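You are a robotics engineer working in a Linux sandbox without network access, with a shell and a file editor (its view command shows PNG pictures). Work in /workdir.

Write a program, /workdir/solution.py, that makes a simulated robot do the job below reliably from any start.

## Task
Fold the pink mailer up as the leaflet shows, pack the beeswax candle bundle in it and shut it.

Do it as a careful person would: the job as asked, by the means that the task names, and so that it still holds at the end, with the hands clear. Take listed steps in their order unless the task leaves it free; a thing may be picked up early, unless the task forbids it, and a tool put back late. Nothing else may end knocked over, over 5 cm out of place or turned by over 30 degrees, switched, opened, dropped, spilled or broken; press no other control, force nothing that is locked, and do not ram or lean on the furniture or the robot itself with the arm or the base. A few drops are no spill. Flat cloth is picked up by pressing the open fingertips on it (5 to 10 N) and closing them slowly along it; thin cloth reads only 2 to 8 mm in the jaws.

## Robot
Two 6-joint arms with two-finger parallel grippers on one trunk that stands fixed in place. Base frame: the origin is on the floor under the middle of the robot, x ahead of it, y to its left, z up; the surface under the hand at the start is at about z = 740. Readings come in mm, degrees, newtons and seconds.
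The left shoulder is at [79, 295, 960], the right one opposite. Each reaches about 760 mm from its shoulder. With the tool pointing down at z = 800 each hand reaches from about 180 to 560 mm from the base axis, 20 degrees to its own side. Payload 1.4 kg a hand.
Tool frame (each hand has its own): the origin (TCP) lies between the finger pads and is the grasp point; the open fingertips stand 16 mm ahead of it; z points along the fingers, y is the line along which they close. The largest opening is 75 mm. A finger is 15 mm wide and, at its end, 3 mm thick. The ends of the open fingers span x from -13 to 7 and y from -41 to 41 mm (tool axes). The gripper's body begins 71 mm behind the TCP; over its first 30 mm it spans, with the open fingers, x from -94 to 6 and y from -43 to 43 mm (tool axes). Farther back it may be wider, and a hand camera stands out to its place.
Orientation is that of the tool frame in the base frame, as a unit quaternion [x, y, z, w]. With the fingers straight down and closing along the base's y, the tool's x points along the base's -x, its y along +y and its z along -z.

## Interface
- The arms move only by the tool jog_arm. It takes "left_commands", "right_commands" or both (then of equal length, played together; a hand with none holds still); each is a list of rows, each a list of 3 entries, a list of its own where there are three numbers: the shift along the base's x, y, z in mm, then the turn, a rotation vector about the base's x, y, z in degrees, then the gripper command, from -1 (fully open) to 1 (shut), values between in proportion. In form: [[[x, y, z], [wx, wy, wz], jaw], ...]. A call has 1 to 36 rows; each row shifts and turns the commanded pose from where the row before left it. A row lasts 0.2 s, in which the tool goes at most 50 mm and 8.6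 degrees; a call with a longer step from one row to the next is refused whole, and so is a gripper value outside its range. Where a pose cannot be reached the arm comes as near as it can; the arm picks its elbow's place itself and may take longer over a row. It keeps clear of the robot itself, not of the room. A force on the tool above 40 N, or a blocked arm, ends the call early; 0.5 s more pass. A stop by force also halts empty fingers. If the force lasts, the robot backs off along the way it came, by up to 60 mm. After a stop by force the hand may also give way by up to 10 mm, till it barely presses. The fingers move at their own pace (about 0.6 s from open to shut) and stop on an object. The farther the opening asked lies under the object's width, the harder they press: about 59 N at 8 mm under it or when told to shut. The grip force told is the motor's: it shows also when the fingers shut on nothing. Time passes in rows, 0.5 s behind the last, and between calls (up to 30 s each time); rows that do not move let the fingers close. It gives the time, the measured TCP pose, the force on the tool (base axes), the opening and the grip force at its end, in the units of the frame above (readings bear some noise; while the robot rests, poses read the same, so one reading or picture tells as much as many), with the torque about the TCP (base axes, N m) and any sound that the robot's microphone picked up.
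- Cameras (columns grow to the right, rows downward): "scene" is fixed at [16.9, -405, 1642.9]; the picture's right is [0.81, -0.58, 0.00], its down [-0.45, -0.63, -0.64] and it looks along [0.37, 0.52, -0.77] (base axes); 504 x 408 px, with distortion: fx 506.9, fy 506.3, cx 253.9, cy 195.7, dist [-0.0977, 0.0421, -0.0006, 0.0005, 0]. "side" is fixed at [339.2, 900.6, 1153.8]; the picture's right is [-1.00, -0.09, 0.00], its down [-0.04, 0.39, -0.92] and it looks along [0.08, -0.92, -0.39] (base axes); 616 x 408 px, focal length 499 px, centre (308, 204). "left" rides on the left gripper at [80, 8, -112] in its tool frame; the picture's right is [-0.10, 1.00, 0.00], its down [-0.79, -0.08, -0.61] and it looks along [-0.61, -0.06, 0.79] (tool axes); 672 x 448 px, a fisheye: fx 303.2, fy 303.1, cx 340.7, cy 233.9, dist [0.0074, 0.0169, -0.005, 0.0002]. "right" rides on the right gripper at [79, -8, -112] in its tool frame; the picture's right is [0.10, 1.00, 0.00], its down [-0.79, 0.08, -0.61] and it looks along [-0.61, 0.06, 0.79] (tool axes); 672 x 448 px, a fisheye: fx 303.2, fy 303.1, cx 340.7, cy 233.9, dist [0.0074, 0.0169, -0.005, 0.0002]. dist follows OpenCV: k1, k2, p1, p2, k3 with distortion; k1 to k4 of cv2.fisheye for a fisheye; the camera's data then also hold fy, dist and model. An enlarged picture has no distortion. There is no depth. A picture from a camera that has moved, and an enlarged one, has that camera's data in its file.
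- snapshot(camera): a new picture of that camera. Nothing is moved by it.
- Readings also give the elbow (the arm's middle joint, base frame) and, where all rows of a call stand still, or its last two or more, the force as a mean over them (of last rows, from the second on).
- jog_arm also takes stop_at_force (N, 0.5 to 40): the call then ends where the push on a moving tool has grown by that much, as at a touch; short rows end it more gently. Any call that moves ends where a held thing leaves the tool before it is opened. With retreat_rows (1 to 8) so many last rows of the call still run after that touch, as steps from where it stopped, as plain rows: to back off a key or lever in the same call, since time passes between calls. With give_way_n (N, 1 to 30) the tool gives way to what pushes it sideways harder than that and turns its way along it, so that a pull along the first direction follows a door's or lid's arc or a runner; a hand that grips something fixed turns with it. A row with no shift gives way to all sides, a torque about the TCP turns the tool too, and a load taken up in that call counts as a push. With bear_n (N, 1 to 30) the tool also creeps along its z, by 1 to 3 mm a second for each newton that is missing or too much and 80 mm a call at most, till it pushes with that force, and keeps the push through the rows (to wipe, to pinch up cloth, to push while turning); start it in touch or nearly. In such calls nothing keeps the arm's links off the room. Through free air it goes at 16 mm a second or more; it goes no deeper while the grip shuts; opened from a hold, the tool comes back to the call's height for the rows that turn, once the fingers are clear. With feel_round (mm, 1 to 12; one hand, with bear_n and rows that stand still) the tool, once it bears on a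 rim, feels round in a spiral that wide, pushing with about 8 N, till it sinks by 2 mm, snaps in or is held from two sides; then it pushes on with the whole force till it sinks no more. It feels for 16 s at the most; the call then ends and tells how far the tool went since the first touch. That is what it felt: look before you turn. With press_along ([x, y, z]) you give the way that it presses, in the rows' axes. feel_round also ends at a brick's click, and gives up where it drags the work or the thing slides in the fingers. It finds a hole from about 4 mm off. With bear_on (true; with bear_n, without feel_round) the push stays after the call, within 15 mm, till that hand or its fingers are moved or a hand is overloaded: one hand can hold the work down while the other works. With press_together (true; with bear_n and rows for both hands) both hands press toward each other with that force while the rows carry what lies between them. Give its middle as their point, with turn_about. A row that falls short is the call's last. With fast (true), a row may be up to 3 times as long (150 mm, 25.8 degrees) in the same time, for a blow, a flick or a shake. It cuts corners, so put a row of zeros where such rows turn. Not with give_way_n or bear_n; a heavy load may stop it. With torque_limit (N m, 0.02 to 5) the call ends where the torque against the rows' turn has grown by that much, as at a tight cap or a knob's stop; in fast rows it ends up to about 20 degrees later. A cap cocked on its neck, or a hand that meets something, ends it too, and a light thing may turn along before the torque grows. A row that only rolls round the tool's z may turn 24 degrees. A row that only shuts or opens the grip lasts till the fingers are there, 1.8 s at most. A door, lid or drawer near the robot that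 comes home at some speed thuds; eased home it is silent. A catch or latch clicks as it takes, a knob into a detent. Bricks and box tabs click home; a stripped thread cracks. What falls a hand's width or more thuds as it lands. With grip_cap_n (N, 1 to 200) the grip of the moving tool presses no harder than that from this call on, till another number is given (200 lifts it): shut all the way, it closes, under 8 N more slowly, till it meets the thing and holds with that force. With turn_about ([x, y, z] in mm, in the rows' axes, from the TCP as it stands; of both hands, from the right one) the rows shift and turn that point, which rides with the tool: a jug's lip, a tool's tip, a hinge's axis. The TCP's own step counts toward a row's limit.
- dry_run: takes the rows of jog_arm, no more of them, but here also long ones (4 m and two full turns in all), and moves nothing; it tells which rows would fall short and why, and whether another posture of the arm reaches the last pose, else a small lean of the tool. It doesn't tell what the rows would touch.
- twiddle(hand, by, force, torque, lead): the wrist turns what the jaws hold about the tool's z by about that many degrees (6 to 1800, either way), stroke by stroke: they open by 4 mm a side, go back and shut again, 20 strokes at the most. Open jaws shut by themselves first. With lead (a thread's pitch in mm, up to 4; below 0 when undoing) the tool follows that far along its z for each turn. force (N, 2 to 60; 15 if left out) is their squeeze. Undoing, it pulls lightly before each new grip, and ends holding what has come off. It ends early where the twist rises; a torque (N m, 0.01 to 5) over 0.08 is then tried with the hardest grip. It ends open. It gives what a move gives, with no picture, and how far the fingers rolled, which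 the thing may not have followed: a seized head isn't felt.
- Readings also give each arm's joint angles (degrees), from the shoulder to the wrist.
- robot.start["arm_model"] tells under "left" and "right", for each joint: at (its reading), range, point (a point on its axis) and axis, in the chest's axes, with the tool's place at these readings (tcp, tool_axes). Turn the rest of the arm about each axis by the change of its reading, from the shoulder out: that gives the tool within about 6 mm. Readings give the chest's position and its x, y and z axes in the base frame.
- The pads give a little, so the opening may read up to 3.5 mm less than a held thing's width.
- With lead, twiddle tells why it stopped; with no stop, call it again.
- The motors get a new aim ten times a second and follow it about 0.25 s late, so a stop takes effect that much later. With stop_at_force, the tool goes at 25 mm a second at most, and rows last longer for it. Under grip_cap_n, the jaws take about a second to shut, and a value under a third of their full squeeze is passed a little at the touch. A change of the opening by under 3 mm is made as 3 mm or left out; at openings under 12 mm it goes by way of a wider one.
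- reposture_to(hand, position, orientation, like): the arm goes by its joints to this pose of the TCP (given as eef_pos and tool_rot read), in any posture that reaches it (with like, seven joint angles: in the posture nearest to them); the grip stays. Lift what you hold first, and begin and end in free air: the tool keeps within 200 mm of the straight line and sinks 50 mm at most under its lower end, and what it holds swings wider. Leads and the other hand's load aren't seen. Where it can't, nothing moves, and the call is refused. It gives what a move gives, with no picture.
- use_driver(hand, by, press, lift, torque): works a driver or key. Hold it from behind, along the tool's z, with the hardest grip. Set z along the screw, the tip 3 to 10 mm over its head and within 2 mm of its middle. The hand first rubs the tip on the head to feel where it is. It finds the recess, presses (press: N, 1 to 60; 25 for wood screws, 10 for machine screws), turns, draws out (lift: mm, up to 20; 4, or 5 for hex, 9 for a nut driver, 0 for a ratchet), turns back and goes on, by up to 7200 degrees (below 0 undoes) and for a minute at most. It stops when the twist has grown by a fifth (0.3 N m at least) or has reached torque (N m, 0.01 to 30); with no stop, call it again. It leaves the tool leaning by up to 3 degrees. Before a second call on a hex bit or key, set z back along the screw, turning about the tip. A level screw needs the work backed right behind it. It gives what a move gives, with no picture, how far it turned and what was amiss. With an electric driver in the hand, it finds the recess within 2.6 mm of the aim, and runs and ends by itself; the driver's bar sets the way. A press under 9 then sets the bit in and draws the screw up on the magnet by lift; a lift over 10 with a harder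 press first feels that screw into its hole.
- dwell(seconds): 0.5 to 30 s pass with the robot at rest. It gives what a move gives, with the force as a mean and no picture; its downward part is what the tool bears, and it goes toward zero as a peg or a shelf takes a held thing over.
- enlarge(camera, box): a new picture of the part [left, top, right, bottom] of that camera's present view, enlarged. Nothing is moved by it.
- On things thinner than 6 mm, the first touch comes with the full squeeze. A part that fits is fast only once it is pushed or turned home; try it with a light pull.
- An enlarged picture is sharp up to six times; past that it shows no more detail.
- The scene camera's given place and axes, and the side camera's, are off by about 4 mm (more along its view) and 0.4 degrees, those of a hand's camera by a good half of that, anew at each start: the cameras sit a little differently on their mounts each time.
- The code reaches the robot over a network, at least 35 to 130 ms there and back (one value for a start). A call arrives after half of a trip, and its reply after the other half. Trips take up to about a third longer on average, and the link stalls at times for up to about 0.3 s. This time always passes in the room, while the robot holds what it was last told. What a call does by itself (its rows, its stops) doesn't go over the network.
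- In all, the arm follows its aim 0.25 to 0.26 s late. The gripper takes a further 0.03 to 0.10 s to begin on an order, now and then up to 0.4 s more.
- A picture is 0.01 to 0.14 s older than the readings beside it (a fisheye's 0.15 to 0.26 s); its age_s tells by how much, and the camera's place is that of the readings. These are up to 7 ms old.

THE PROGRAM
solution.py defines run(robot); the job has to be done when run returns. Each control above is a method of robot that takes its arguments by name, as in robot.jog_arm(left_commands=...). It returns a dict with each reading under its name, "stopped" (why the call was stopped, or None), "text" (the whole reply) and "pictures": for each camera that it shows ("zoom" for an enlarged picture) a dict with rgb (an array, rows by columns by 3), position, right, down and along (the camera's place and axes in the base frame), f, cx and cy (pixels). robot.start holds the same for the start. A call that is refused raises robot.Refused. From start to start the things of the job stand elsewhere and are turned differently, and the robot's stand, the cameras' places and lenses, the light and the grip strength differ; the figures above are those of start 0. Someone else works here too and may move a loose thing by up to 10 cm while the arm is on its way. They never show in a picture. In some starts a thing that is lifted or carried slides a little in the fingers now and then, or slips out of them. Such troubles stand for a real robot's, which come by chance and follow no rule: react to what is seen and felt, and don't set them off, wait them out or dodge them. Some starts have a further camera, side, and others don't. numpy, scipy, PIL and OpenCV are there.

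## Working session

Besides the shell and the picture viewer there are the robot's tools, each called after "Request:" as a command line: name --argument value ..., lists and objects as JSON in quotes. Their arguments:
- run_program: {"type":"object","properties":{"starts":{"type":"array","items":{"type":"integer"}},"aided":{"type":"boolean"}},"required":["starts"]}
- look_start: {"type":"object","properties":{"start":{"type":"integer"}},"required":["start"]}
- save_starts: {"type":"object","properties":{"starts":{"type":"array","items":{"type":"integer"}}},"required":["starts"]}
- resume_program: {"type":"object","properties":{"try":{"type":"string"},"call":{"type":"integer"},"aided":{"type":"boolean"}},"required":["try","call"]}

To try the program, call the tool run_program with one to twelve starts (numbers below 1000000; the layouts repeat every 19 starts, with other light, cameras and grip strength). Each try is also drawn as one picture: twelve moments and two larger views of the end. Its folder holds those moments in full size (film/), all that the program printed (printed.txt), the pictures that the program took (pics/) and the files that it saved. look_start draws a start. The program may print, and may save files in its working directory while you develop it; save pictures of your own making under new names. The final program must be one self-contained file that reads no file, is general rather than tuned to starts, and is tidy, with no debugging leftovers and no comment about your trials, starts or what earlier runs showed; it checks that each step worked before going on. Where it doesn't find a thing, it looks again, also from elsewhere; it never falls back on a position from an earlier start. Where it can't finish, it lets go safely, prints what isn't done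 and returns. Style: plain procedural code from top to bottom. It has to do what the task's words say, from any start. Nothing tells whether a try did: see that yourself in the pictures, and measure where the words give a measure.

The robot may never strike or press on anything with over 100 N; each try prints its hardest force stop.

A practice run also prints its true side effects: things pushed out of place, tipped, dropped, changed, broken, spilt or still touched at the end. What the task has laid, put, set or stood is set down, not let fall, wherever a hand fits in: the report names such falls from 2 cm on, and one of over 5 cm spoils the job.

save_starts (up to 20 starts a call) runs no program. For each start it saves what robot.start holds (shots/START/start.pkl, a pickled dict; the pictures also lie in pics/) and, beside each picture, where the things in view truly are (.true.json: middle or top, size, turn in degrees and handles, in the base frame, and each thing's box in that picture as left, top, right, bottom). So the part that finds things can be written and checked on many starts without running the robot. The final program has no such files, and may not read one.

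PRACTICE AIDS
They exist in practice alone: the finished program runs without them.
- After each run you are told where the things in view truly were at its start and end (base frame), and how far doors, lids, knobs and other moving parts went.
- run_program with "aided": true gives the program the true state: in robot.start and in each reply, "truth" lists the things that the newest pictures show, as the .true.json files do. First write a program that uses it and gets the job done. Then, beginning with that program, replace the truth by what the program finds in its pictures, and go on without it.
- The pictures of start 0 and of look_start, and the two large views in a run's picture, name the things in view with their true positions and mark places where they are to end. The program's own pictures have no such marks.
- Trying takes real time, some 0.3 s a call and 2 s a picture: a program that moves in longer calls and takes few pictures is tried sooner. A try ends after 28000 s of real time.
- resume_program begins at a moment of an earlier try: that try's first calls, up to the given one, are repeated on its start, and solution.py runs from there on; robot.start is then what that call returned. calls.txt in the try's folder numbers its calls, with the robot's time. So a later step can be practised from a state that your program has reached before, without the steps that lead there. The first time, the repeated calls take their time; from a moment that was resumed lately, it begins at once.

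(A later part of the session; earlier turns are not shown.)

View /workdir/runs/065_start6/film.png

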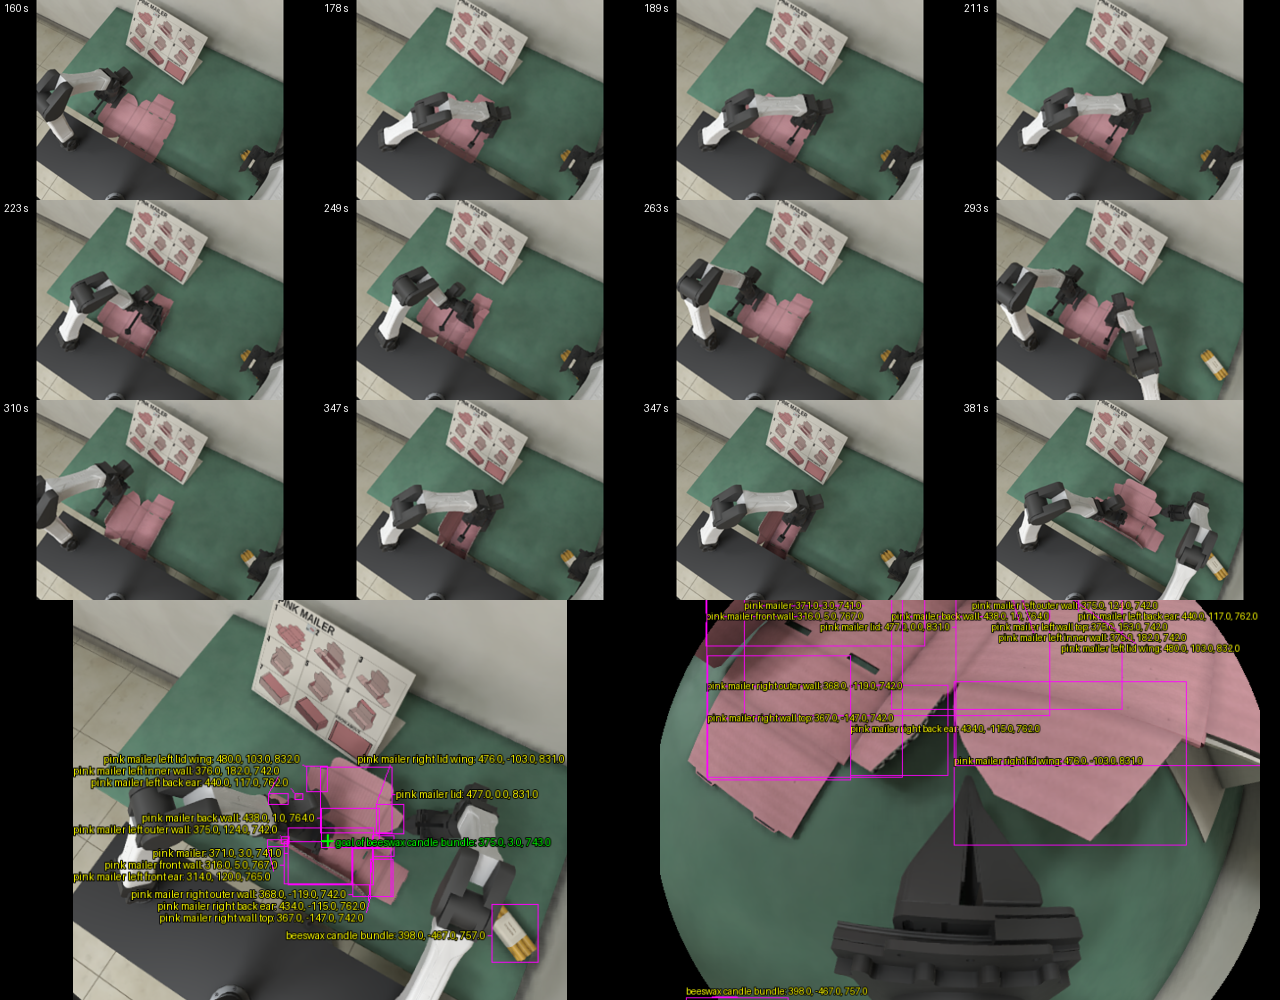

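```bash
cd /workdir; cat src/a_model.py src/b_arm.py
```

```text
import cv2
import numpy as np
from scipy.spatial.transform import Rotation

TABLE = 740.0
CARD = 2.6
PRESS = 22.0
JOINTS = [0, 1, 3, 4, 5, 6]
STIFFNESS = np.array([80, 80, 80, 11.5, 10, 10])
TIP = np.array([0, 0, 16.0])
UP = np.array([0, 0, 1.0])
DOWN = np.diag([-1.0, 1, -1])
HAND_CORNERS = np.array([(x, y * k, z) for k in (-1, 1) for x, y, z in (
    (0, 38, 0), (-94, 50, -65), (6, 50, -65), (-94, 43, -100), (104, 22, -120), (104, 22, -155), (-73, 29, -150),
    (-73, 29, -215), (-15, 29, -215))])

S = {}
ARM = {}
BELIEF = {}


class Trouble(Exception):
    """A step that could not be done."""


# ---------------------------------------------------------------- rotations

def cross(a, b):
    return np.array([a[1] * b[2] - a[2] * b[1], a[2] * b[0] - a[0] * b[2], a[0] * b[1] - a[1] * b[0]])


def about(axis, radians):
    x, y, z = axis
    k = np.array([[0, -z, y], [z, 0, -x], [-y, x, 0]])
    return np.eye(3) + np.sin(radians) * k + (1 - np.cos(radians)) * k @ k


def yawed(degrees):
    return about(UP, np.radians(degrees))


def turned(vector):
    return Rotation.from_rotvec(np.radians(vector)).as_matrix()


def turn_of(matrix):
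    return np.degrees(Rotation.from_matrix(matrix).as_rotvec())


def angle_about(axis, a, b):
    return np.arctan2(axis @ cross(a, b), a @ b - (a @ axis) * (b @ axis))


def wrap(degrees):
    return (degrees + 180) % 360 - 180


def cos(degrees):
    return np.cos(np.radians(degrees))


def sin(degrees):
    return np.sin(np.radians(degrees))


# ---------------------------------------------------------------- the mailer

def both_halves(half):
    return half + [(-u, v) for u, v in half[::-1]]


def rim_of(outline):
    """Points along an outline, about 5 mm apart, and the way along it at each."""
    points, ways = [], []
    for a, b in zip(outline, np.roll(outline, -1, 0)):
        length = np.linalg.norm(b - a)
        count = int(length / 5.5)
        points += [a + (b - a) * (k + 0.5) / count for k in range(count)]
        ways += [(b - a) / length] * count
    return np.c_[points, np.full(len(points), CARD / 2)], np.c_[ways, np.zeros(len(ways))]


def build_panels():
    """Each panel's parent, crease (a point and the way out from it) and outline in the flat blank."""
    ear = [(92.4, 57.4), (139.3, 57.4), (143.2, 61.4), (143.2, 87.3), (118.3, 101.6), (92.4, 103.6)]
    inner = [(153.7, 51.7), (203.7, 48.7), (203.7, 41), (206.7, 37), (206.7, 20), (203.7, 17)]
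    wing = [(84.6, 108.7), (91.5, 109.7), (97.5, 113), (105.5, 119.5), (113.5, 129.6), (120.5, 141),
            (127.2, 153), (127.2, 189.7), (84.6, 204.3)]
    table = {
        "base": (None, (0, 0), (0, 1), both_halves([(95.7, -54), (95.7, 54)])),
        "front": ("base", (0, -54), (0, -1),
                  both_halves([(4, -95.2), (9.5, -100), (11, -105.4), (93.6, -105.4), (93.6, -54)])),
        "back": ("base", (0, 54), (0, 1), both_halves([(93.6, 54), (93.6, 104.9)])),
        "lid": ("back", (0, 104.9), (0, 1), both_halves([(85.7, 104.9), (85.7, 209.7)])),
        "tuck": ("lid", (0, 209.7), (0, 1),
                 both_halves([(80.4, 209.7), (80.4, 234), (78.6, 242.5), (74, 249.7), (66.8, 254.3), (58.4, 256)]))}
    for side, k in (("left", -1), ("right", 1)):
        for name, parent, crease, outline in (
                ("front ear", "front", 92.4, [(u, -v) for u, v in ear]),
                ("back ear", "back", 92.4, ear),
                ("wing", "lid", 84.6, wing),
                ("outer", "base", 95.7, [(95.7, -55.9), (146.7, -55.9), (146.7, 55.9), (95.7, 55.9)]),
                ("top", side + " outer", 146.7, [(146.7, -51.7), (153.7, -51.7), (153.7, 51.7), (146.7, 51.7)]),
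                ("inner", side + " top", 153.7, inner + [(u, -v) for u, v in inner[::-1]])):
            table[side + " " + name] = (parent, (k * crease, 0), (k, 0), [(k * u, v) for u, v in outline])
    panels = {}
    for name, (parent, crease, out, outline) in table.items():
        outline = np.array(outline, float)
        if cv2.contourArea(outline.astype("f4"), oriented=True) < 0:
            outline = outline[::-1]
        filled = cv2.fillPoly(np.zeros((1100, 1100), "u1"), [((outline + 275) * 32).astype("i4")], 1, shift=4)
        panels[name] = dict(parent=parent, crease=np.array([*crease, CARD / 2]), axis=cross((*out, 0), UP),
                            outline=outline, rim=rim_of(outline), filled=filled)
    return panels


PANELS = build_panels()


def hinges_of(name):
    """The panels whose creases carry this panel, its own among them."""
    return [] if name == "base" else hinges_of(PANELS[name]["parent"]) + [name]


def panel_places():
    """For each panel the turn and shift that carry it from the flat blank to where it is in the base frame."""
    places = {"base": box_frame()}
    for name, panel in PANELS.items():
        if panel["parent"]:
            turn, shift = places[panel["parent"]]
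            fold = about(panel["axis"], np.radians(angle(name)))
            places[name] = (turn @ fold, shift + turn @ (panel["crease"] - fold @ panel["crease"]))
    return places


# ---------------------------------------------------------------- what is believed

def start_belief():
    """One vector with a covariance holds the mailer's place and folds and the errors of cameras and arms."""
    spreads = {"place": [300, 300, 100], **{name: [0.5] for name in PANELS if name != "base"}}
    for camera in ("scene", "side"):
        spreads[camera] = [3, 3, 6, 0.4, 0.4, 0.4]
    for hand in ("left", "right"):
        spreads.update({hand: [1.5, 1.5, 2.5, 0.25, 0.25, 0.25], hand + " joints": [1, 1.5, 2, 2.5, 2.5, 2.5],
                        hand + " shift": [6, 2, 2]})
    ends = np.cumsum([len(spread) for spread in spreads.values()])
    BELIEF.update(slot={name: slice(end - len(spread), end) for (name, spread), end in zip(spreads.items(), ends)},
                  mean=np.zeros(ends[-1]), cov=np.diag(np.concatenate(list(spreads.values())) ** 2.0))


def value(name):
    return BELIEF["mean"][BELIEF["slot"][name]]


def doubt(name):
    return np.sqrt(np.diag(BELIEF["cov"])[BELIEF["slot"][name]])


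def expect(name, mean, spread):
    """Something has changed: it is now about there, within that spread."""
    slot = BELIEF["slot"][name]
    BELIEF["mean"][slot] = mean
    BELIEF["cov"][slot, slot] += np.diag(np.ones(slot.stop - slot.start) * np.square(spread))


def angle(name):
    return value(name)[0]


def box_frame():
    x, y, yaw = value("place")
    return yawed(yaw), np.array([x, y, TABLE])


def from_box(point):
    axes, centre = box_frame()
    return centre + np.asarray(point, float) @ axes.T


def to_box(point):
    axes, centre = box_frame()
    return (point - centre) @ axes


# ---------------------------------------------------------------- the arms

def read_pose(reading, hand):
    return np.array(reading[hand + "_eef_pos"]), Rotation.from_quat(reading[hand + "_tool_rot"]).as_matrix()


def read_joints(reading, hand):
    return np.radians(reading[hand + "_joint angles"])[JOINTS]


def read_chain(start, hand):
    model = start["arm_model"][hand]
    chest, origin = np.array(start["chest axes"]).T, np.array(start["chest position"])
    axes = np.array(model["axis"])[JOINTS] @ chest.T
    axes /= np.linalg.norm(axes, axis=1)[:, None]
    points = np.array(model["point"])[JOINTS] @ chest.T + origin
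    return dict(at=np.radians(model["at"])[JOINTS], range=np.radians(model["range"])[JOINTS], points=points,
                axes=axes, wrist=points[5] + axes[5] * ((points[4] - points[5]) @ axes[5]),
                tcp=chest @ np.array(model["tcp"]) + origin,
                tool=Rotation.from_matrix(chest @ np.array(model["tool_axes"]).T).as_matrix())


def forward(chain, q):
    """The TCP, the tool's axes, the Jacobian and a point on each joint's axis."""
    turn, shift, points, axes = np.eye(3), np.zeros(3), [], []
    for point, axis, angle in zip(chain["points"], chain["axes"], q - chain["at"]):
        points.append(turn @ point + shift)
        axes.append(turn @ axis)
        step = about(axis, angle)
        turn, shift = turn @ step, shift + turn @ (point - step @ point)
    tcp, points, axes = turn @ chain["tcp"] + shift, np.array(points), np.array(axes)
    return tcp, turn @ chain["tool"], np.vstack([np.cross(axes, tcp - points).T, axes.T]), points


def inverse(chain, tcp, tool):
    """The joint angles for a pose, elbow up, or None beyond the arm's length."""
    axes, points = chain["axes"], chain["points"]
    turn = tool @ chain["tool"].T
    wrist = tcp + turn @ (chain["wrist"] - chain["tcp"])
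    swing = angle_about(axes[0], chain["wrist"] - points[0], wrist - points[0])
    undo = about(axes[0], -swing)
    turn, wrist = undo @ turn, undo @ (wrist - points[0]) + points[0]
    along = turn @ axes[5]
    sway = np.sign(axes[1] @ cross(axes[4], axes[5])) * (
        np.arcsin(np.clip(axes[1] @ along, -1, 1)) - np.arcsin(axes[1] @ axes[5]))
    swayed = about(axes[4], sway)
    pitch = angle_about(axes[1], swayed @ axes[5], along)
    pitched = about(axes[1], pitch)
    roll = angle_about(axes[5], axes[4], (pitched @ swayed).T @ turn @ axes[4])
    span = wrist - pitched @ (chain["wrist"] - points[3]) - points[1]
    upper, lower = points[2] - points[1], points[3] - points[2]
    bend = (span @ span - upper @ upper - lower @ lower) / (2 * np.linalg.norm(upper) * np.linalg.norm(lower))
    if abs(bend) > 1:
        return None
    elbow = np.arccos(bend) - angle_about(axes[1], upper, lower)
    shoulder = angle_about(axes[1], upper + about(axes[1], elbow) @ lower, span)
    q = chain["at"] + [swing, shoulder, elbow, pitch - shoulder - elbow, sway, roll]
    middle = chain["range"].mean(1)
    return (q - middle + np.pi) % (2 * np.pi) - np.pi + middle


def start_arms():
    for hand in ("left", "right"):
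        reading = S["reading"]
        ARM[hand] = dict(chain=read_chain(reading, hand), command=read_pose(reading, hand),
                         q=read_joints(reading, hand), gap=75.0, push=np.zeros(6), heading=np.zeros(6),
                         drag=np.zeros(6), sag=np.zeros(6))


def fingertips(hand, q):
    tcp, tool = forward(ARM[hand]["chain"], q + np.radians(value(hand + " joints")))[:2]
    return tcp + value(hand + " shift") + tool @ TIP, tool


def measured(hand):
    return fingertips(hand, read_joints(S["reading"], hand))


def pose(tip, tool, gap=None, push=None):
    """A pose of the point between the fingertips, with the opening and the force and torque to exert there."""
    return dict(tip=np.array(tip, float), tool=tool, gap=gap, push=np.zeros(6) if push is None else push)


def aimed(hand):
    arm = ARM[hand]
    return pose(*fingertips(hand, arm["q"]), arm["gap"], arm["push"])


def joints_for(hand, goal, spare=1.5):
    arm = ARM[hand]
    q = inverse(arm["chain"], goal["tip"] - value(hand + " shift") - goal["tool"] @ TIP, goal["tool"])
    if q is None:
        return None
    q = q - np.radians(value(hand + " joints"))
    low, high = arm["chain"]["range"].T
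    return q if np.degrees(np.minimum(q - low, high - q).min()) > spare else None


def lead_of(arm):
    """How far the joints' command has to lead to make up for friction, sag and the wanted push."""
    tcp, tool, jacobian, points = forward(arm["chain"], arm["q"])
    weight = np.zeros(6)
    for joint, place, mass in ((1, points[1:3].mean(0), 1.5), (2, points[2:4].mean(0), 1.0), (3, points[4], 0.45),
                               (4, points[5], 0.4), (5, tcp + tool @ [-44, 0, -110], 0.7)):
        weight[:joint + 1] += (jacobian[3:].T * np.cross(place - points, -0.00981 * mass * UP)).sum(1)[:joint + 1]
    friction = np.array([0.33, 0.55, 0.1, 1, 1, 0.9]) + np.array([0, 0.11, 0.175, 0.05, 0, 0]) * abs(weight)
    sag = arm["sag"] - np.array([0, 0.03, 0.04, 0.15, 0.25, 0]) * weight
    force, torque = arm["push"][:3], arm["push"][3:] + cross(tool @ TIP, arm["push"][:3])
    return (np.radians((friction + arm["drag"]) * arm["heading"] + sag)
            + jacobian.T @ np.r_[force, torque] / 1000 / STIFFNESS)


def row_to(hand, goal):
    arm = ARM[hand]
    q = joints_for(hand, goal)
    if q is None:
        raise Trouble(f"the {hand} hand cannot reach {goal['tip'].round()}")
    arm["heading"] = np.clip(arm["heading"] + np.degrees(q - arm["q"]) * [12, 4, 5, 5, 5, 5], -1, 1)
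    arm.update(q=q, push=goal["push"], gap=goal["gap"])
    tcp, tool = forward(arm["chain"], q + lead_of(arm))[:2]
    last_tcp, last_tool = arm["command"]
    shift, turn = tcp - last_tcp, turn_of(tool @ last_tool.T)
    excess = max(1, np.linalg.norm(shift) / 49, np.linalg.norm(turn) / 8.5)
    shift, turn = shift / excess, turn / excess
    arm["command"] = (last_tcp + shift, turned(turn) @ last_tool)
    return [shift.tolist(), turn.tolist(), float(np.clip(1 - goal["gap"] / 37.5, -1, 1))]


def in_steps(hand, goals, step, swivel):
    """The poses, one a row, on straight lines through the goals."""
    last, steps = aimed(hand), []
    for goal in goals:
        turn = turn_of(goal["tool"] @ last["tool"].T)
        gap = last["gap"] if goal["gap"] is None else goal["gap"]
        count = 1 + int(max(np.linalg.norm(goal["tip"] - last["tip"]) / step, np.linalg.norm(turn) / swivel,
                            np.linalg.norm((goal["push"] - last["push"])[:3]) / 5))
        for part in np.arange(1, count + 1) / count:
            steps.append(pose(last["tip"] + part * (goal["tip"] - last["tip"]), turned(part * turn) @ last["tool"],
                              gap, last["push"] + part * (goal["push"] - last["push"])))
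        last = steps[-1]
    return steps


def move(ways, step=30, swivel=7, rest=1, free=False, **options):
    """Takes the hands through their lists of poses together; in free air it learns the joints' lag."""
    steps = {hand: in_steps(hand, goals, step, swivel) for hand, goals in ways.items()}
    count = max(map(len, steps.values())) + rest
    for hand, goals in steps.items():
        for goal in goals:
            if joints_for(hand, goal) is None:
                raise Trouble(f"the {hand} hand cannot reach {goal['tip'].round()}")
    for first in range(0, count, 36):
        rows = {hand + "_commands": [row_to(hand, goals[min(k, len(goals) - 1)])
                                     for k in range(first, min(first + 36, count))]
                for hand, goals in steps.items()}
        reading = S["reading"] = S["robot"].jog_arm(**rows, **options)
        if reading["stopped"] or "out of reach" in reading["text"]:
            for hand in ways:
                ARM[hand].update(command=read_pose(reading, hand), q=read_joints(reading, hand), push=np.zeros(6))
            raise Trouble(f"a move was stopped: {reading['stopped'] or 'out of reach'}")
    if free:
        for hand in ways:
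            arm = ARM[hand]
            lag = np.clip(np.degrees(arm["q"] - read_joints(reading, hand)), -0.8, 0.8) * (abs(arm["heading"]) > 0.99)
            arm["drag"] += 0.25 * lag * arm["heading"]
            arm["sag"] += 0.15 * lag


def opening(hand):
    return S["reading"][hand + "_gripper_width"]


def raised(hand, height, gap=None):
    """The hand's pose without its push and higher by so much."""
    now = aimed(hand)
    return pose(now["tip"] + height * UP, now["tool"], gap)


def other(hand):
    return "right" if hand == "left" else "left"


def sign(hand):
    return 1 if hand == "left" else -1


def at(side, point, roll, lean=(0, 0), gap=0.0, finger=None, push=(0, 0, 0), share=1.0):
    """A pose in the mailer's axes, mirrored in u where side is -1.

    roll is the way that the fingers' slanted edges face, lean the way that the wrist leans in degrees.
    With finger, a direction, the point and share of the push are those of the fingertip on that side.
    """
    flip, axes = np.array([side, 1, 1]), box_frame()[0]
    tilt = turned(cross(UP, np.array([*lean, 0]) * flip))
    tool = axes @ tilt @ yawed(90 + side * (roll - 90)) @ DOWN
    reach = np.zeros(3)
    if finger is not None:
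        reach = tool[:, 1] * gap / 2 * np.sign(tool[:, 1] @ axes @ (np.array([*finger, 0]) * flip))
    force = axes @ (np.array(push) * flip)
    return pose(from_box(np.array(point) * flip) - reach, tool, gap, np.r_[force, cross(reach * share, force)])


def standing(hand, tip, heading, push):
    """Shut fingers on a point of the base frame; they lean as the reach asks."""
    home = np.array([60 - tip[0], sign(hand) * 300 - tip[1], 0])
    span = np.linalg.norm(home)
    slant = home / span * np.clip((span - 410) / 4, 0, 35) + [np.clip((300 - tip[0]) / 2.5, 0, 40), 0, 0]
    return pose(tip, turned(cross(UP, slant)) @ yawed(heading) @ DOWN, 0.0, np.r_[push, 0, 0, 0])


def within_reach(hand, goals):
    """Whether the joints allow all these poses and the hand's command keeps clear of the trunk's beam."""
    for goal in goals:
        q = joints_for(hand, goal, 3)
        if q is None:
            return False
        tip, tool = fingertips(hand, q + lead_of(dict(ARM[hand], q=q, push=goal["push"], heading=0)))
        x, y, z = (tip + HAND_CORNERS @ tool.T).T
        if np.hypot(np.maximum(x - 150, 0), np.maximum(abs(z - 875) - 45, 0)).min() < 30:
            return False
    return True


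def parked(hand):
    return pose((300, sign(hand) * 400, 930), yawed(sign(hand) * 10) @ DOWN)
```

```bash
cd /workdir; cat src/d_steps.py; cat dev/s1.py; cat dev/harness.py; cat mk.sh
```

```text
# ---------------------------------------------------------------- small deeds

def bent(name, degrees, spread, shaken=3):
    """A flap has been worked on, which may also have shifted the mailer."""
    for flap in list(PANELS)[1:]:
        expect(flap, angle(flap), 1.5)
    expect(name, degrees, spread)
    expect("place", value("place"), np.array([1, 1, 0.4]) * shaken)


def hover(hand, aim):
    """Takes the hand to a pose over the mailer and looks, till the mailer is found to lie still."""
    for _ in range(3):
        goal = aim()
        higher = max(aimed(hand)["tip"][2] - goal["tip"][2] - 40, 0)
        above = [pose(goal["tip"] + part * higher * UP, goal["tool"], goal["gap"]) for part in (1, 0.6, 0.3)]
        move({hand: [step for step in above if within_reach(hand, [step])][:1] + [goal]}, rest=2, free=True)
        if look(hand) < 12:
            return
    raise Trouble("the mailer does not stay in place")


def hold(hand, side, point, roll, lean, press=20, gap=0):
    """Presses the fingers on the card or the table, so that the other hand can work on the mailer."""
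    aside = np.array(point) + 0.6 * np.array(lean)
    hover(hand, lambda: at(side, (*aside, 100), roll, lean, gap))
    move({hand: [at(side, (*aside, 25), roll, lean, gap)]}, step=20)
    move({hand: [at(side, (*point, 7), roll, lean, gap)]}, step=7, free=True)
    move({hand: [at(side, (*point, 2), roll, lean, gap, push=(0, 0, -press))]}, step=3)
    print('hold', err(hand))


def stroke(hand, path, press):
    """The poses that take pressed fingers along a path on the table, flat side first, or None out of reach."""
    ways = np.gradient(path, axis=0)
    ways /= np.linalg.norm(ways, axis=1)[:, None]
    rear = np.degrees(np.arctan2(*-ways.mean(0)[1::-1]))
    for heading in rear + np.array([0, 30, -30, 60, -60, 90, -90, 120, -120]):
        goals = [standing(hand, point, heading, press * (0.55 * way - UP)) for point, way in zip(path, ways)]
        above = [pose(goal["tip"] + 60 * UP, goal["tool"]) for goal in (goals[0], goals[-1])]
        if within_reach(hand, above + goals):
            return goals
    return None


def slide(hand, goals):
    """Sets the fingers down at the first of these poses, takes them through the others and lifts them."""
    tip, tool, push = goals[0]["tip"], goals[0]["tool"], goals[0]["push"]
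    move({hand: [pose(tip + 60 * UP, tool, 0), pose(tip + 25 * UP, tool)]})
    move({hand: [pose(tip + 6 * UP, tool)]}, step=7, free=True)
    move({hand: [pose(tip, tool, push=push * [0, 0, 1, 0, 0, 0])]}, step=3)
    print('z', end=' ')
    for k in range(1, len(goals), 2):
        print((measured(hand)[0][2] - TABLE).round(1), end=' ')
        move({hand: goals[k:k + 2]}, step=10)
    print((measured(hand)[0][2] - TABLE).round(1), err(hand))
    move({hand: [raised(hand, 1), raised(hand, 60)]})


def drag_blank(shift):
    """Draws the flat blank over the table, pressing on its middle line."""
    spots = from_box([(0, v, 2) for v in (0, 30, 80, 130, 170)])
    for part in (1, 0.6, 0.3):
        for spot in spots[np.argsort(abs(spots[:, 0] + shift[0] / 2 - 350))]:
            hand = "left" if spot[1] + part * shift[1] / 2 > 0 else "right"
            goals = stroke(hand, np.linspace(spot, spot + part * shift, 5), 12)
            if goals:
                slide(hand, goals)
                return hand
    raise Trouble("the blank lies out of reach")


def let_go(hand):
    """Takes the push off, draws the fingers back along their length and parks the hand."""
    now = aimed(hand)
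    clear = pose(now["tip"] + 15 * UP, now["tool"])
    drawn = pose(clear["tip"] + 50 * UP - 60 * now["tool"][:, 2], now["tool"])
    move({hand: [raised(hand, 1), clear, drawn, parked(hand)]})


def pinch_pose(flap, tilt, gap, z, press=0, share=1.0, inset=17):
    out = flap["out"]
    return at(1, (*(flap["crease"] - inset * out), z), flap["roll"], -tilt * out, gap, -out, (0, 0, -press), share)


def pinch_up(hand, flap, rise):
    """Raises a flap some way: one finger stands on the card behind the crease, the other takes the edge up."""
    wide = flap["length"] + 23
    hover(hand, lambda: pinch_pose(flap, 0, wide, 70))
    start = max(angle(flap["name"]), 0)
    span = flap["length"] * cos(start) - start / 15
    move({hand: [pinch_pose(flap, -1.5, wide, 25)]})
    move({hand: [pinch_pose(flap, -1.5, wide, 7)]}, step=7, free=True)
    move({hand: [pinch_pose(flap, -1.5, wide, 3), pinch_pose(flap, -1.5, wide, 1, 10, 0.5)]}, step=3)
    pressed = pinch_pose(flap, -1.5, span + 17, 1, PRESS, 0.8)
    move({hand: [pinch_pose(flap, -1.5, span + 17, 1, 10, 0.5), pressed]})
    move({hand: [dict(pressed, gap=span + 10)]}, rest=0, grip_cap_n=14)
    print(f"w{opening(hand)-span:.1f},g{S['reading'][hand+'_finger_force']:.0f}", end=' ')
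    bent(flap["name"], start + 15, 10)
    move({hand: [dict(pinch_pose(flap, tilt, span + 12 * cos(tilt), 1, PRESS - tilt / 12, 1, 12), gap=span - 1 - tilt / 12)
                 for tilt in rise * sin(np.linspace(4, 90, 20))]}, rest=0)
    print(f"w{opening(hand)-span:.1f},g{S['reading'][hand+'_finger_force']:.0f},a{tru(flap['name']):.0f}")
    move({hand: [pinch_pose(flap, rise, wide - 5, 1, 8, 1, 12), pinch_pose(flap, rise - 5, wide, 1, 3, 1, 12)]},
         rest=2, grip_cap_n=200)
    move({hand: [pinch_pose(flap, rise - 5, wide, 4, inset=12), pinch_pose(flap, rise / 2, wide, 70, inset=4)]}, rest=2)
    look(hand);show('pinched')


def raise_flap(hand, flap, rise, least):
    for _ in range(6):
        if angle(flap["name"]) < least:
            try:
                pinch_up(hand, flap, rise)
            except Trouble as trouble:
                print(trouble)
                move({hand: [raised(hand, 3, 75)]}, rest=3, grip_cap_n=200)
                move({hand: [raised(hand, 70)]}, rest=2)
                look(hand)
    if angle(flap["name"]) < least:
        raise Trouble(f"the {flap['name']} does not come up")


def over_bundle(centre, heading, lean, height, gap=None):
    """The right hand's pose across a bundle whose one end points along the heading."""
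    return pose((*centre, TABLE + height), yawed(heading) @ turned([0, lean, 0]) @ DOWN, gap)


def take_bundle(centre, yaw):
    """Grips the bundle across its middle and lifts it; gives the hand's lean along it."""
    outward = np.degrees(np.arctan2(centre[1] + 300, centre[0] - 60))
    heading = outward / 2 + wrap(2 * (yaw - outward / 2)) / 2
    lean = np.clip((340 - centre[0]) / 3, 0, 30) * cos(heading)
    lean -= np.clip((np.hypot(centre[0] - 60, centre[1] + 300) - 430) / 3, 0, 30) * cos(heading - outward)
    move({"right": [over_bundle(centre, heading, lean, 100, 75), over_bundle(centre, heading, lean, 55)]}, free=True)
    move({"right": [over_bundle(centre, heading, lean, 6)]}, step=12)
    move({"right": [over_bundle(centre, heading, lean, 6, 0)]}, rest=6, grip_cap_n=15)
    print('bundle grip', opening("right"))
    move({"right": [over_bundle(centre, heading, lean, 110)]}, step=20)
    return lean


def put_bundle(centre, heading, lean, floor=0):
    move({"right": [over_bundle(centre, heading, lean, 110), over_bundle(centre, heading, lean, floor + 25)]}, step=20)
    move({"right": [over_bundle(centre, heading, lean, floor + 5)]}, step=7)
    move({"right": [over_bundle(centre, heading, lean, floor + 5, 66)]}, rest=3, grip_cap_n=200)
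    move({"right": [over_bundle(centre, heading, lean, 90)]}, step=20)


def flap_at(name, along, roll):
    """The place on a flap of the flat blank where a hand works, and the hand's roll there."""
    panel = PANELS[name]
    out = cross(UP, panel["axis"])[:2]
    crease = panel["crease"][:2] + along * abs(panel["axis"][:2])
    return dict(name=name, crease=crease, out=out, length=((panel["outline"] - crease) @ out).max(), roll=roll)


def on_flap(flap, radius, degrees, gap=None, press=0):
    """Fingers in line with a flap that stands at that angle, their tips at that distance from its crease."""
    point = (*(flap["crease"] + radius * cos(degrees) * flap["out"]), CARD + radius * sin(degrees))
    return at(1, point, flap["roll"], (90 - degrees) * flap["out"], gap, push=(0, 0, -press))


def stand_up(hand, flap):
    """Shuts upright fingers on a raised flap and rises with it; gives the tips' distance from the crease."""
    length, start = flap["length"], angle(flap["name"])
    depth = min(length * sin(start) - 3.5, 24)

    def grip(degrees, gap, spare, z=0):
        point = flap["crease"] + (length * cos(degrees) + spare - gap / 2) * flap["out"]
        return at(1, (*point, CARD / 2 + length * sin(degrees) - depth + z), flap["roll"], gap=gap)

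    hover(hand, lambda: grip(start, 66, 12, 65))
    move({hand: [grip(start, 66, 12, 25)]})
    move({hand: [grip(start, 66, 12)]}, step=6, free=True)
    widest = depth * cos(start) / sin(start) + 4
    way = [grip(start, gap, (gap - widest) / 5) for gap in np.linspace(66, widest, 5)[1:]]
    for gap in np.arange(widest - 4, 13, -4):
        way.append(dict(grip(np.degrees(np.arctan2(depth, gap - 3)), gap, 0, 1), gap=gap - 3))
    move({hand: way + [on_flap(flap, length - depth, 90, 0)]}, step=5, rest=3)
    print(err(hand))
    if opening(hand) < 0.8:
        raise Trouble(f"the fingers missed the {flap['name']}")
    return length - depth


def carry_poses(grip, goal):
    """The poses that take a grip on the mailer along as the mailer goes to a new place (x, y, yaw)."""
    turn = wrap(goal[2] - value("place")[2])
    end = np.array([*goal[:2], TABLE]) + yawed(turn) @ (grip["tip"] - box_frame()[1])
    return [pose(grip["tip"] + part * (end - grip["tip"]), yawed(part * turn) @ grip["tool"]) for part in np.linspace(0, 1, 7)]


def choose_handle(station):
    """A hand and a place on a flap that serve to raise that flap and to carry the blank by it."""
    if value("place")[2] > -72:
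        flaps = [flap_at("front", along, 0) for along in (25, -25, 50, -50, 72)]
    else:
        flaps = [flap_at("right wing", 167, 90), flap_at("right back ear", 76, 90)]
    for rise in (50, 44, 38):
        for flap in flaps:
            goals = [pinch_pose(flap, 0, 70, 70), pinch_pose(flap, -2, 66, 1, PRESS, 0.7),
                     pinch_pose(flap, rise, 55, 1, PRESS, 1, 12), pinch_pose(flap, rise / 2, 75, 60, inset=4),
                     pinch_pose(flap, 0, 75, 65, inset=4), *carry_poses(on_flap(flap, 30, 90), station)]
            for hand in ARM:
                if within_reach(hand, goals):
                    return hand, flap, rise
    return None


def carry(hand, goal):
    """Slides the mailer to a new place (x, y, yaw) by the flap in the hand, and lets go."""
    move({hand: carry_poses(raised(hand, 2), goal)}, step=15, swivel=5)
    show('carried');print(err(hand))
    move({hand: [raised(hand, -2, 50)]}, rest=2)
    move({hand: [raised(hand, 65)]}, step=15)
    expect("place", goal, [10, 10, 3])


def over_fold(hand, flap, radius, peak):
    """Bends the flap in the hand on to that angle, so that it stays nearly upright, and lets go."""
    move({hand: [on_flap(flap, radius, a, None, (a - 80) / 14) for a in np.linspace(90, peak, 9)]}, swivel=4, rest=2)
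    S["robot"].dwell(seconds=8)
    show('overfolded');print(err(hand))
    move({hand: [on_flap(flap, radius, a) for a in np.linspace(peak, 105, 7)]}, swivel=5, rest=0)
    move({hand: [on_flap(flap, radius, 100, 50)]}, rest=2)
    move({hand: [raised(hand, 65)]}, step=15, rest=2)


def on_tuck(radius, degrees, lean=0, force=0, gap=None):
    """The left hand's grip on the tuck where the back wall and lid stand at that angle."""
    way, finger = np.array([0, cos(degrees), sin(degrees)]), np.array([0, -sin(lean), cos(lean)])
    return at(1, (10, 54, CARD) + 155 * way + radius * finger, 0, (0, -lean), gap, push=force * cross((1, 0, 0), way))


def fold_back():
    """Swings the lid over by its tuck; the other hand holds the base down, then keeps it from sliding."""
    flap = flap_at("tuck", 10, 0)
    raise_flap("left", flap, 44, 26)
    hold("right", 1, (25, 28), 0, (0, -25))
    radius = stand_up("left", flap)
    move({"left": [on_tuck(radius, a, 0, min(a / 6, 2)) for a in range(0, 85, 6)]}, step=18, rest=0)
    move({"left": [on_tuck(radius, a) for a in range(78, 40, -6)]}, step=18);show('lid')
    let_go("right")
    expect("back", 38, 5)
    expect("lid", 3, 3)
    expect("tuck", 48, 5)
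    hold("right", 1, (15, -58), 0, (0, -58), 8)
    lean = max(a for a in range(0, 35, 5) if a == 0 or within_reach("left", [on_tuck(radius, 146, a, 3)]))
    over = [on_tuck(radius, a, lean * np.clip(a / 50 - 1, 0, 1), min(a / 30 - 1, 3)) for a in range(44, 147, 6)]
    move({"left": over[:15]}, step=18)
    show('back');print(lean, err('left'), err('right'))
    let_go("right")
    show('back');print(lean, err('left'))
    move({"left": over[15:]}, step=12)
    show('back');print(lean, err('left'))
    S["robot"].dwell(seconds=8)
    move({"left": [on_tuck(radius, a, lean * (a - 86) / 60) for a in range(140, 85, -6)]}, step=18, rest=0)
    move({"left": [on_tuck(radius, 88, gap=70)]}, rest=2)
    move({"left": [raised("left", 50)]}, rest=2)
    bent("back", 82, 8, 6)
    expect("tuck", 0, 12)
    for name in ("right wing", "left back ear", "right back ear"):
        expect(name, angle(name) - 8, 6)
    look("left")


def worker(side):
    """The hand on that side of the mailer while the lid is at the far side."""
    return "right" if side > 0 else "left"


def named(side, part):
    return worker(side) + " " + part


def hold_base(side):
    hold(worker(-side), side, (-40, 5), 0, (-28, -14))


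def on_ear(side, wall, degrees, off=0, height=0, force=0):
    """Shut fingertips low on the outer face of a wall's ear that is turned in by that angle."""
    k = 1 if wall == "back" else -1
    up = np.array([0, k * cos(angle(wall)), sin(angle(wall))])
    outside = np.array([0, k * sin(angle(wall)), -cos(angle(wall))])
    along = cos(degrees) * np.array([1, 0, 0]) - sin(degrees) * outside
    face = sin(degrees) * np.array([1, 0, 0]) + cos(degrees) * outside
    point = np.array([92.4, k * 54, CARD / 2]) + 35 * along + 12 * up + (7 + off) * face
    point[2] = np.interp(degrees, (0, 70), (15, 8)) + height
    lean = (33, np.clip(12 - degrees / 2.2, -28, 12)) if wall == "back" else (32, degrees / 15 - 10)
    return at(side, point, 28, lean, push=-force * face * [1, 1, 0])


def fold_ear(side, wall):
    hand, name = worker(side), named(side, wall + " ear")
    start = angle(name) - 4
    hover(hand, lambda: on_ear(side, wall, start, 14, 70))
    move({hand: [on_ear(side, wall, start, 14)]}, step=15, free=True)
    way = [on_ear(side, wall, a, force=min(2, (a - start) / 10)) for a in np.linspace(start, 148, 16)]
    move({hand: way}, step=8)
    show(name, only=(name, wall));print(err(hand))
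    S["robot"].dwell(seconds=4)
    move({hand: [on_ear(side, wall, a) for a in np.linspace(140, 80, 7)] + [on_ear(side, wall, 80, 25)]}, step=12)
    move({hand: [raised(hand, 70)]}, rest=2)
    bent(name, 84, 8, 1)
    look(hand)


def flatten(hand, flap):
    """Presses a raised flap back on the table."""
    spot = flap["crease"] + 0.65 * flap["length"] * cos(angle(flap["name"])) * flap["out"]
    move({hand: [at(1, (*spot, 70), flap["roll"]), at(1, (*spot, 30), flap["roll"])]})
    spot = flap["crease"] + 0.65 * flap["length"] * flap["out"]
    move({hand: [at(1, (*spot, 8), flap["roll"]), at(1, (*spot, 2), flap["roll"], push=(0, 0, -8))]}, step=5)
    S["robot"].dwell(seconds=6)
    move({hand: [raised(hand, 1), raised(hand, 70)]}, step=15, rest=2)
    bent(flap["name"], 22, 6)


def ray(degrees):
    return np.array([cos(degrees), 0, sin(degrees)])


def under_side(side, degrees, off=0, height=0, push=(0, 0, 0)):
    """The outer finger's pad at the end of a side flap that stands at that angle."""
    point = (95.7 + off, 0, height) + np.interp(degrees, (20, 70), (108, 97)) * ray(degrees)
    return at(side, point, 90, (12, -degrees / 3.3), 45, (1, 0), push)


def lift_side(side):
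    """Takes the end of a side flap up by the friction of a finger's pad."""
    hand, name = worker(side), named(side, "outer")
    hover(hand, lambda: under_side(side, 0, 10, 70))
    move({hand: [under_side(side, 0, 10, 25)]})
    move({hand: [under_side(side, 0, 10, 6)]}, step=7, free=True)
    move({hand: [under_side(side, 0, 10, 0, (0, 0, -4)), under_side(side, 0, push=(-7, 0, -3))]}, step=3)
    show('edge');print(err(hand))
    way = [under_side(side, a, push=(np.interp(a, (10, 70), (-5.5, -2)), 0, 1)) for a in range(2, 85, 4)]
    for k in range(0, 21, 7):
        move({hand: way[k:k + 7]}, step=8)
        show('lift', only=('outer', 'top', 'inner'));print(err(hand))
    move({hand: [under_side(side, a) for a in (70, 60, 50)] + [under_side(side, 45, 30)]}, step=15)
    move({hand: [raised(hand, 60)]}, rest=2)
    bent(name, 44, 10, 1)
    for part in ("top", "inner"):
        expect(named(side, part), 4, 4)
    look(hand)


def behind_side(side, degrees, off=0, height=0):
    """The inner finger's back against the end of a side flap that stands at that angle."""
    outward = np.interp(degrees, (45, 92), (22, 10))
    point = (102 - outward / 4 + off, -12, height - 12) + 108 * ray(degrees)
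    return at(side, point, 90, (outward, np.interp(degrees, (45, 92), (-15, -28))), 48, (-1, 0))


def over_side(side, turn):
    """The inner fingertip on the inner wall, rolled over by that angle; the outer one is outside the outer wall."""
    point = (94, -12, 55) + 7 * ray(92 + turn / 2) + 35 * ray(90 + turn) + 1.3 * ray(turn)
    point[0] += max(3 - turn / 30, 0)
    lean = (np.interp(turn, (0, 60, 120, 165), (10, 17, 15, 3)), -30)
    push = -3.5 * ray(turn) if turn < 90 else (-2, 0, -3.5 * sin(turn))
    return at(side, point, 90, lean, min(48, 100 - point[0]), (-1, 0), push)


def roll_side(side):
    """Stands the outer wall up, rolls the inner wall over the ears and squeezes the two till the tabs click."""
    hand = worker(side)
    start = angle(named(side, "outer")) + (angle(named(side, "top")) + angle(named(side, "inner"))) / 2
    hover(hand, lambda: behind_side(side, start, 25, 50))
    move({hand: [behind_side(side, start - 5, 15)]}, step=15, free=True)
    move({hand: [behind_side(side, a) for a in np.linspace(start - 5, 90, 9)]}, step=10)
    show('up', only=('outer', 'top', 'inner', 'right'));print(err(hand))
    way = [over_side(side, turn) for turn in range(10, 161, 10)]
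    for k in range(0, 16, 4):
        move({hand: way[k:k + 4]}, step=5, rest=2)
        show('roll');print(err(hand))
    move({hand: [at(side, (92, -12, 19), 90, (0, -30), 0, push=(-2, 0, -2))]}, rest=4)
    show('squeezed');print(err(hand))
    move({hand: [raised(hand, 0, 36)]}, rest=3)
    move({hand: [at(side, (92, -15, 65), 90, (5, -30), 36), at(side, (110, -15, 120), 90, (10, -25), 36)]}, step=15, rest=2)
    for part in ("outer", "top", "inner", "front ear", "back ear"):
        expect(named(side, part), 90, 3)
    look(hand)
def first():
    S['layout']=layout();move({h:[parked(h)] for h in ARM},rest=2)
    expect('place',(350,120,0),0);assert see(take_picture('scene'))
    S['A']=(max(300,EDGE.get(S['layout'],0)+80),60,0)
def bundle():
    b=S['true']['bundle'];lean=take_bundle(np.array(b[:2]),b[3]);put_bundle((S['A'][0]+100,-470),65,lean);move({'right':[parked('right')]})
def cal(h,L):
    for d,roll,lean in L:
        m=np.array([1,sign(h),1]);p=box_frame()[1]+np.array(d)*m;p[0]=np.clip(p[0],330,390)
        move({h:[pose(p,turned(cross(UP,np.array([*lean,0])*m))@yawed(sign(h)*roll)@DOWN,75)]},rest=2,free=True)
        pic=take_picture(h);see_fingertips(pic);see(pic)
    print(h,value(h),doubt(h),value(h+' joints'),doubt(h+' joints'));move({h:[parked(h)]});S['cal']=h
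def cal_left(): cal('left' if value('place')[1]>-20 else 'right',[((-10,30,130),-25,(-10,0)),((0,60,100),-95,(0,25)),((-20,0,110),-55,(-15,-10)),((0,80,140),5,(-10,20))])
def cal_other(): cal(other(S['cal']),[((20,80,130),-35,(-10,0)),((20,110,100),-95,(0,25)),((30,60,110),-65,(-15,-10)),((30,130,140),-5,(-10,20))])
def handle():
    for k in range(4):
        c=choose_handle(S['A'])
        if c: break
        d=np.array([300,80,TABLE])-from_box((0,-54,0)) if value('place')[2]>-72 else np.array([375,60,TABLE])-from_box((85,167,0))
        d*=min(1,75/np.linalg.norm(d));h=drag_blank(d);expect('place',value('place')+[*d[:2]*.9,0],[10,10,4]);look(h);move({h:[parked(h)]})
    h,flap,rise=c;ignore(flap['name']);S['c']=c
    pinch_up(h,flap,rise)
def carrying():
    h,flap,rise=S['c'];ignore(flap['name']);raise_flap(h,flap,rise,30)
    stand_up(h,flap);show('stood')
    carry(h,S['A']);bent(flap['name'],48,6);look(h)
    if flap['name']!='front': flatten(h,flap);look(h)
    move({h:[parked(h)]})
def tuck():
    ignore('tuck');raise_flap('left',flap_at('tuck',0,0),38,12)
def front():
    move({'left':[parked('left')]})
    ignore('front');h='left';flap=flap_at('front',25,0);raise_flap(h,flap,50,30)
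def front2():
    ignore('front');h='left';flap=flap_at('front',25,0)
    r=stand_up(h,flap);show('stood')
    over_fold(h,flap,r,150);bent('front',82,6,6);expect('left front ear',-6,4);expect('right front ear',-6,4);look(h)
def lid():
    ignore('tuck');fold_back()
def to_b():
    ignore('front');S['B']=(max(368,EDGE.get(S['layout'],0)+80),0,-90)
    stand_up('left',flap_at('front',25,0));carry('left',S['B']);look('left');move({'left':[parked('left')]})
def ears1():
    ignore('right back ear','right front ear');hold_base(1);fold_ear(1,'back');show('ear');fold_ear(1,'front')
def lift1():
    ignore('right outer','right top','right inner');lift_side(1)
def roll1():
    ignore('right outer','right top','right inner');roll_side(1)
def run(robot): stages(robot,first,cal_left,bundle,handle,carrying,cal_other,tuck,front,front2,lid,to_b,ears1,lift1,roll1)
# ======== dev harness
import pickle,base64
np.set_printoptions(precision=1,suppress=True,linewidth=200)
TRUE={'front wall':'front','back wall':'back','lid':'lid','tuck flap':'tuck'}
for _s in('left','right'):
    for _a,_b in(('front ear','front ear'),('back ear','back ear'),('lid wing','wing'),('outer wall','outer'),('wall top','top'),('inner wall','inner')): TRUE[_s+' '+_a]=_s+' '+_b
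def MOCK(): return getattr(S['robot'],'mock',0) is True
def note_truth(r):
    T=S.setdefault('true',{})
    for t in r.get('truth') or []:
        n=t['name']
        if n=='pink mailer': T['box']=(*t['centre'],t['yaw'],t.get('tilt'))
        elif n=='beeswax candle bundle': T['bundle']=(*t['centre'],t['yaw'])
        elif 'now' in t: T[TRUE[n[12:]]]=t['now'];S.setdefault('seen',{})[TRUE[n[12:]]]=r.get('clock',S['reading']['clock']+.01)
class Counted:
    def __init__(s,r,n): s.r=r;s.n=n
    def __getattr__(s,k):
        f=getattr(s.r,k)
        if not callable(f) or k=='Refused': return f
        def g(**a):
            s.n+=1;r=f(**a);note_truth(r)
            if k=='jog_arm':
                ex=[l for l in r['text'].split('\n') if l and not any(l.startswith(k) for k in('clock','left_','right_','chest','left joints allow','right joints allow','stops so far'))]
                if ex: print('  !!',r['clock'],ex)
            return r
        return g
def short(k): return ''.join(w[0] for w in k.split())+('' if ' ' in k else k[1])
def show(tag='',shot=None,only=None):
    if MOCK(): return
    if shot: S['robot'].snapshot(camera=shot)
    T=S.get('true',{});now=max(S.get('seen',{0:0}).values())
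    o=' '.join(f"{short(k)}={v:.0f}{'' if S['seen'][k]==now else '?'}"+(f'/{angle(k):.0f}' if abs(v-angle(k))>3 else '') for k,v in T.items() if k in PANELS and max(abs(v),abs(angle(k)))>2.5 and (not only or any(x in k for x in only)))
    if 'box' in T: o+=f" | box {to_box(np.array(T['box'][:3])).round()} {wrap(T['box'][3]-value('place')[2]):.0f}"+(f" tilt {T['box'][4]}" if T['box'][4] else '')
    print(f"[{S['reading']['clock']:.0f}] {tag}: {o}".replace('. ',' ').replace('.]',']'))
def err(h):
    if MOCK(): return ''
    m=measured(h);a=aimed(h);A=box_frame()[0]
    return f"e{(m[0]-a['tip'])@A} r{turn_of(m[1]@a['tool'].T)@A} F{np.round(np.array(S['reading'][h+'_ft_force'])@A)} w{opening(h):.1f} g{S['reading'][h+'_finger_force']:.0f}".replace('. ',' ').replace('.]',']').replace('  ',' ')
def ignore(*k): S['ignore']=k
def tru(k): return S.get('true',{}).get(k,0)
_see=see
CHEAT=True
def see(pic):
    pickle.dump((ARM,BELIEF,{k:v for k,v in pic.items() if k not in('red','tint')},S.get('true')),open(f"see_{S.get('nsee',0)+1:03d}.pkl",'wb'))
    if CHEAT:
        for k in PANELS:
            if k in S.get('true',{}):
                i=BELIEF['slot'][k];value(k)[:]=S['true'][k];BELIEF['cov'][i,:]=0;BELIEF['cov'][:,i]=0;BELIEF['cov'][i,i]=1
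    ok=_see(pic);S['nsee']=S.get('nsee',0)+1
    if not ok: print('SEE FAILED',S['nsee'],pic['name'],S['votes'])
    return ok
def photo(name,point=None,size=70,cam='side'):
    if MOCK(): return
    c=S['cams'][cam]
    x,y=project(c,camera_of(dict(c,name=cam)),from_box(point if point is not None else (0,0,60)));Hh,Ww=c['shape']
    x=min(max(x,size),Ww-size);y=min(max(y,size),Hh-size)
    im=S['robot'].enlarge(camera=cam,box=[int(x-size),int(y-size),int(x+size),int(y+size)])['pictures']['zoom']['rgb']
    cv2.imwrite(f'ph_{name}.png',(255*(im[...,::-1]/255.)**.7).astype('u1'))
def stages(robot,*steps):
    ck=pickle.loads(base64.b64decode(RESUME)) if RESUME else None
    robot=Counted(robot,ck[0] if ck else 0);names=[f.__name__ for f in steps]
    if ck:
        ARM.update(ck[2]);BELIEF.update(ck[3]);S.update(ck[4]);S['robot']=robot
        if MOCK(): robot.r.P={h:ARM[h]['command'] for h in ARM};robot.r.r=dict(S['reading'],truth=[])
        steps=steps[names.index(ck[1])+1:]
    else:
        S.update(robot=robot,reading=robot.start);note_truth(robot.start);start_belief();start_arms()
        S['cams']={k:dict({a:b for a,b in v.items() if a!='rgb'},shape=v['rgb'].shape[:2]) for k,v in robot.start['pictures'].items()}
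    for f in steps:
        S['stage']=f.__name__;S['ignore']=()
        try: f()
        except Trouble as e:
            if MOCK(): raise
            print('TROUBLE',e);show('end');return
        show('end')
        if not MOCK():
            st={k:({a:b for a,b in v.items() if a!='pictures'} if k=='reading' else v) for k,v in S.items() if k!='robot'}
            pickle.dump((robot.n,f.__name__,ARM,BELIEF,st),open(f'ck_{f.__name__}.pkl','wb'));print(f'== {f.__name__} call {robot.n}')

EDGE={14:303,13:250,16:250}
def layout():
    L=[(445,175),(233,217),(309,56),(312,102),(276,292),(352,92),(323,268),(303,-69),(385,165),(312,97),(328,188),(322,77),(264,147),(398,123),(479,18),(269,149),(386,48),(321,130),(388,251)]
    return int(np.argmin(np.linalg.norm(np.array(L)-S['true']['box'][:2],axis=1)))

#!/bin/bash
# mk.sh file [checkpoint.pkl] : builds dev solution.py from src/*.py + harness + dev/file
cd /workdir; (cat src/[a-y]_*.py dev/harness.py; echo "RESUME='$( [ -n "$2" ] && base64 -w0 $2)'"; cat dev/$1) > solution.py
[ -n "$2" ] && python3 -c "import pickle;print('resume at call',pickle.load(open('$2','rb'))[:2])"
[ -z "$NOMOCK" ] && python3 dev/mock.py ${ST:-6}
```

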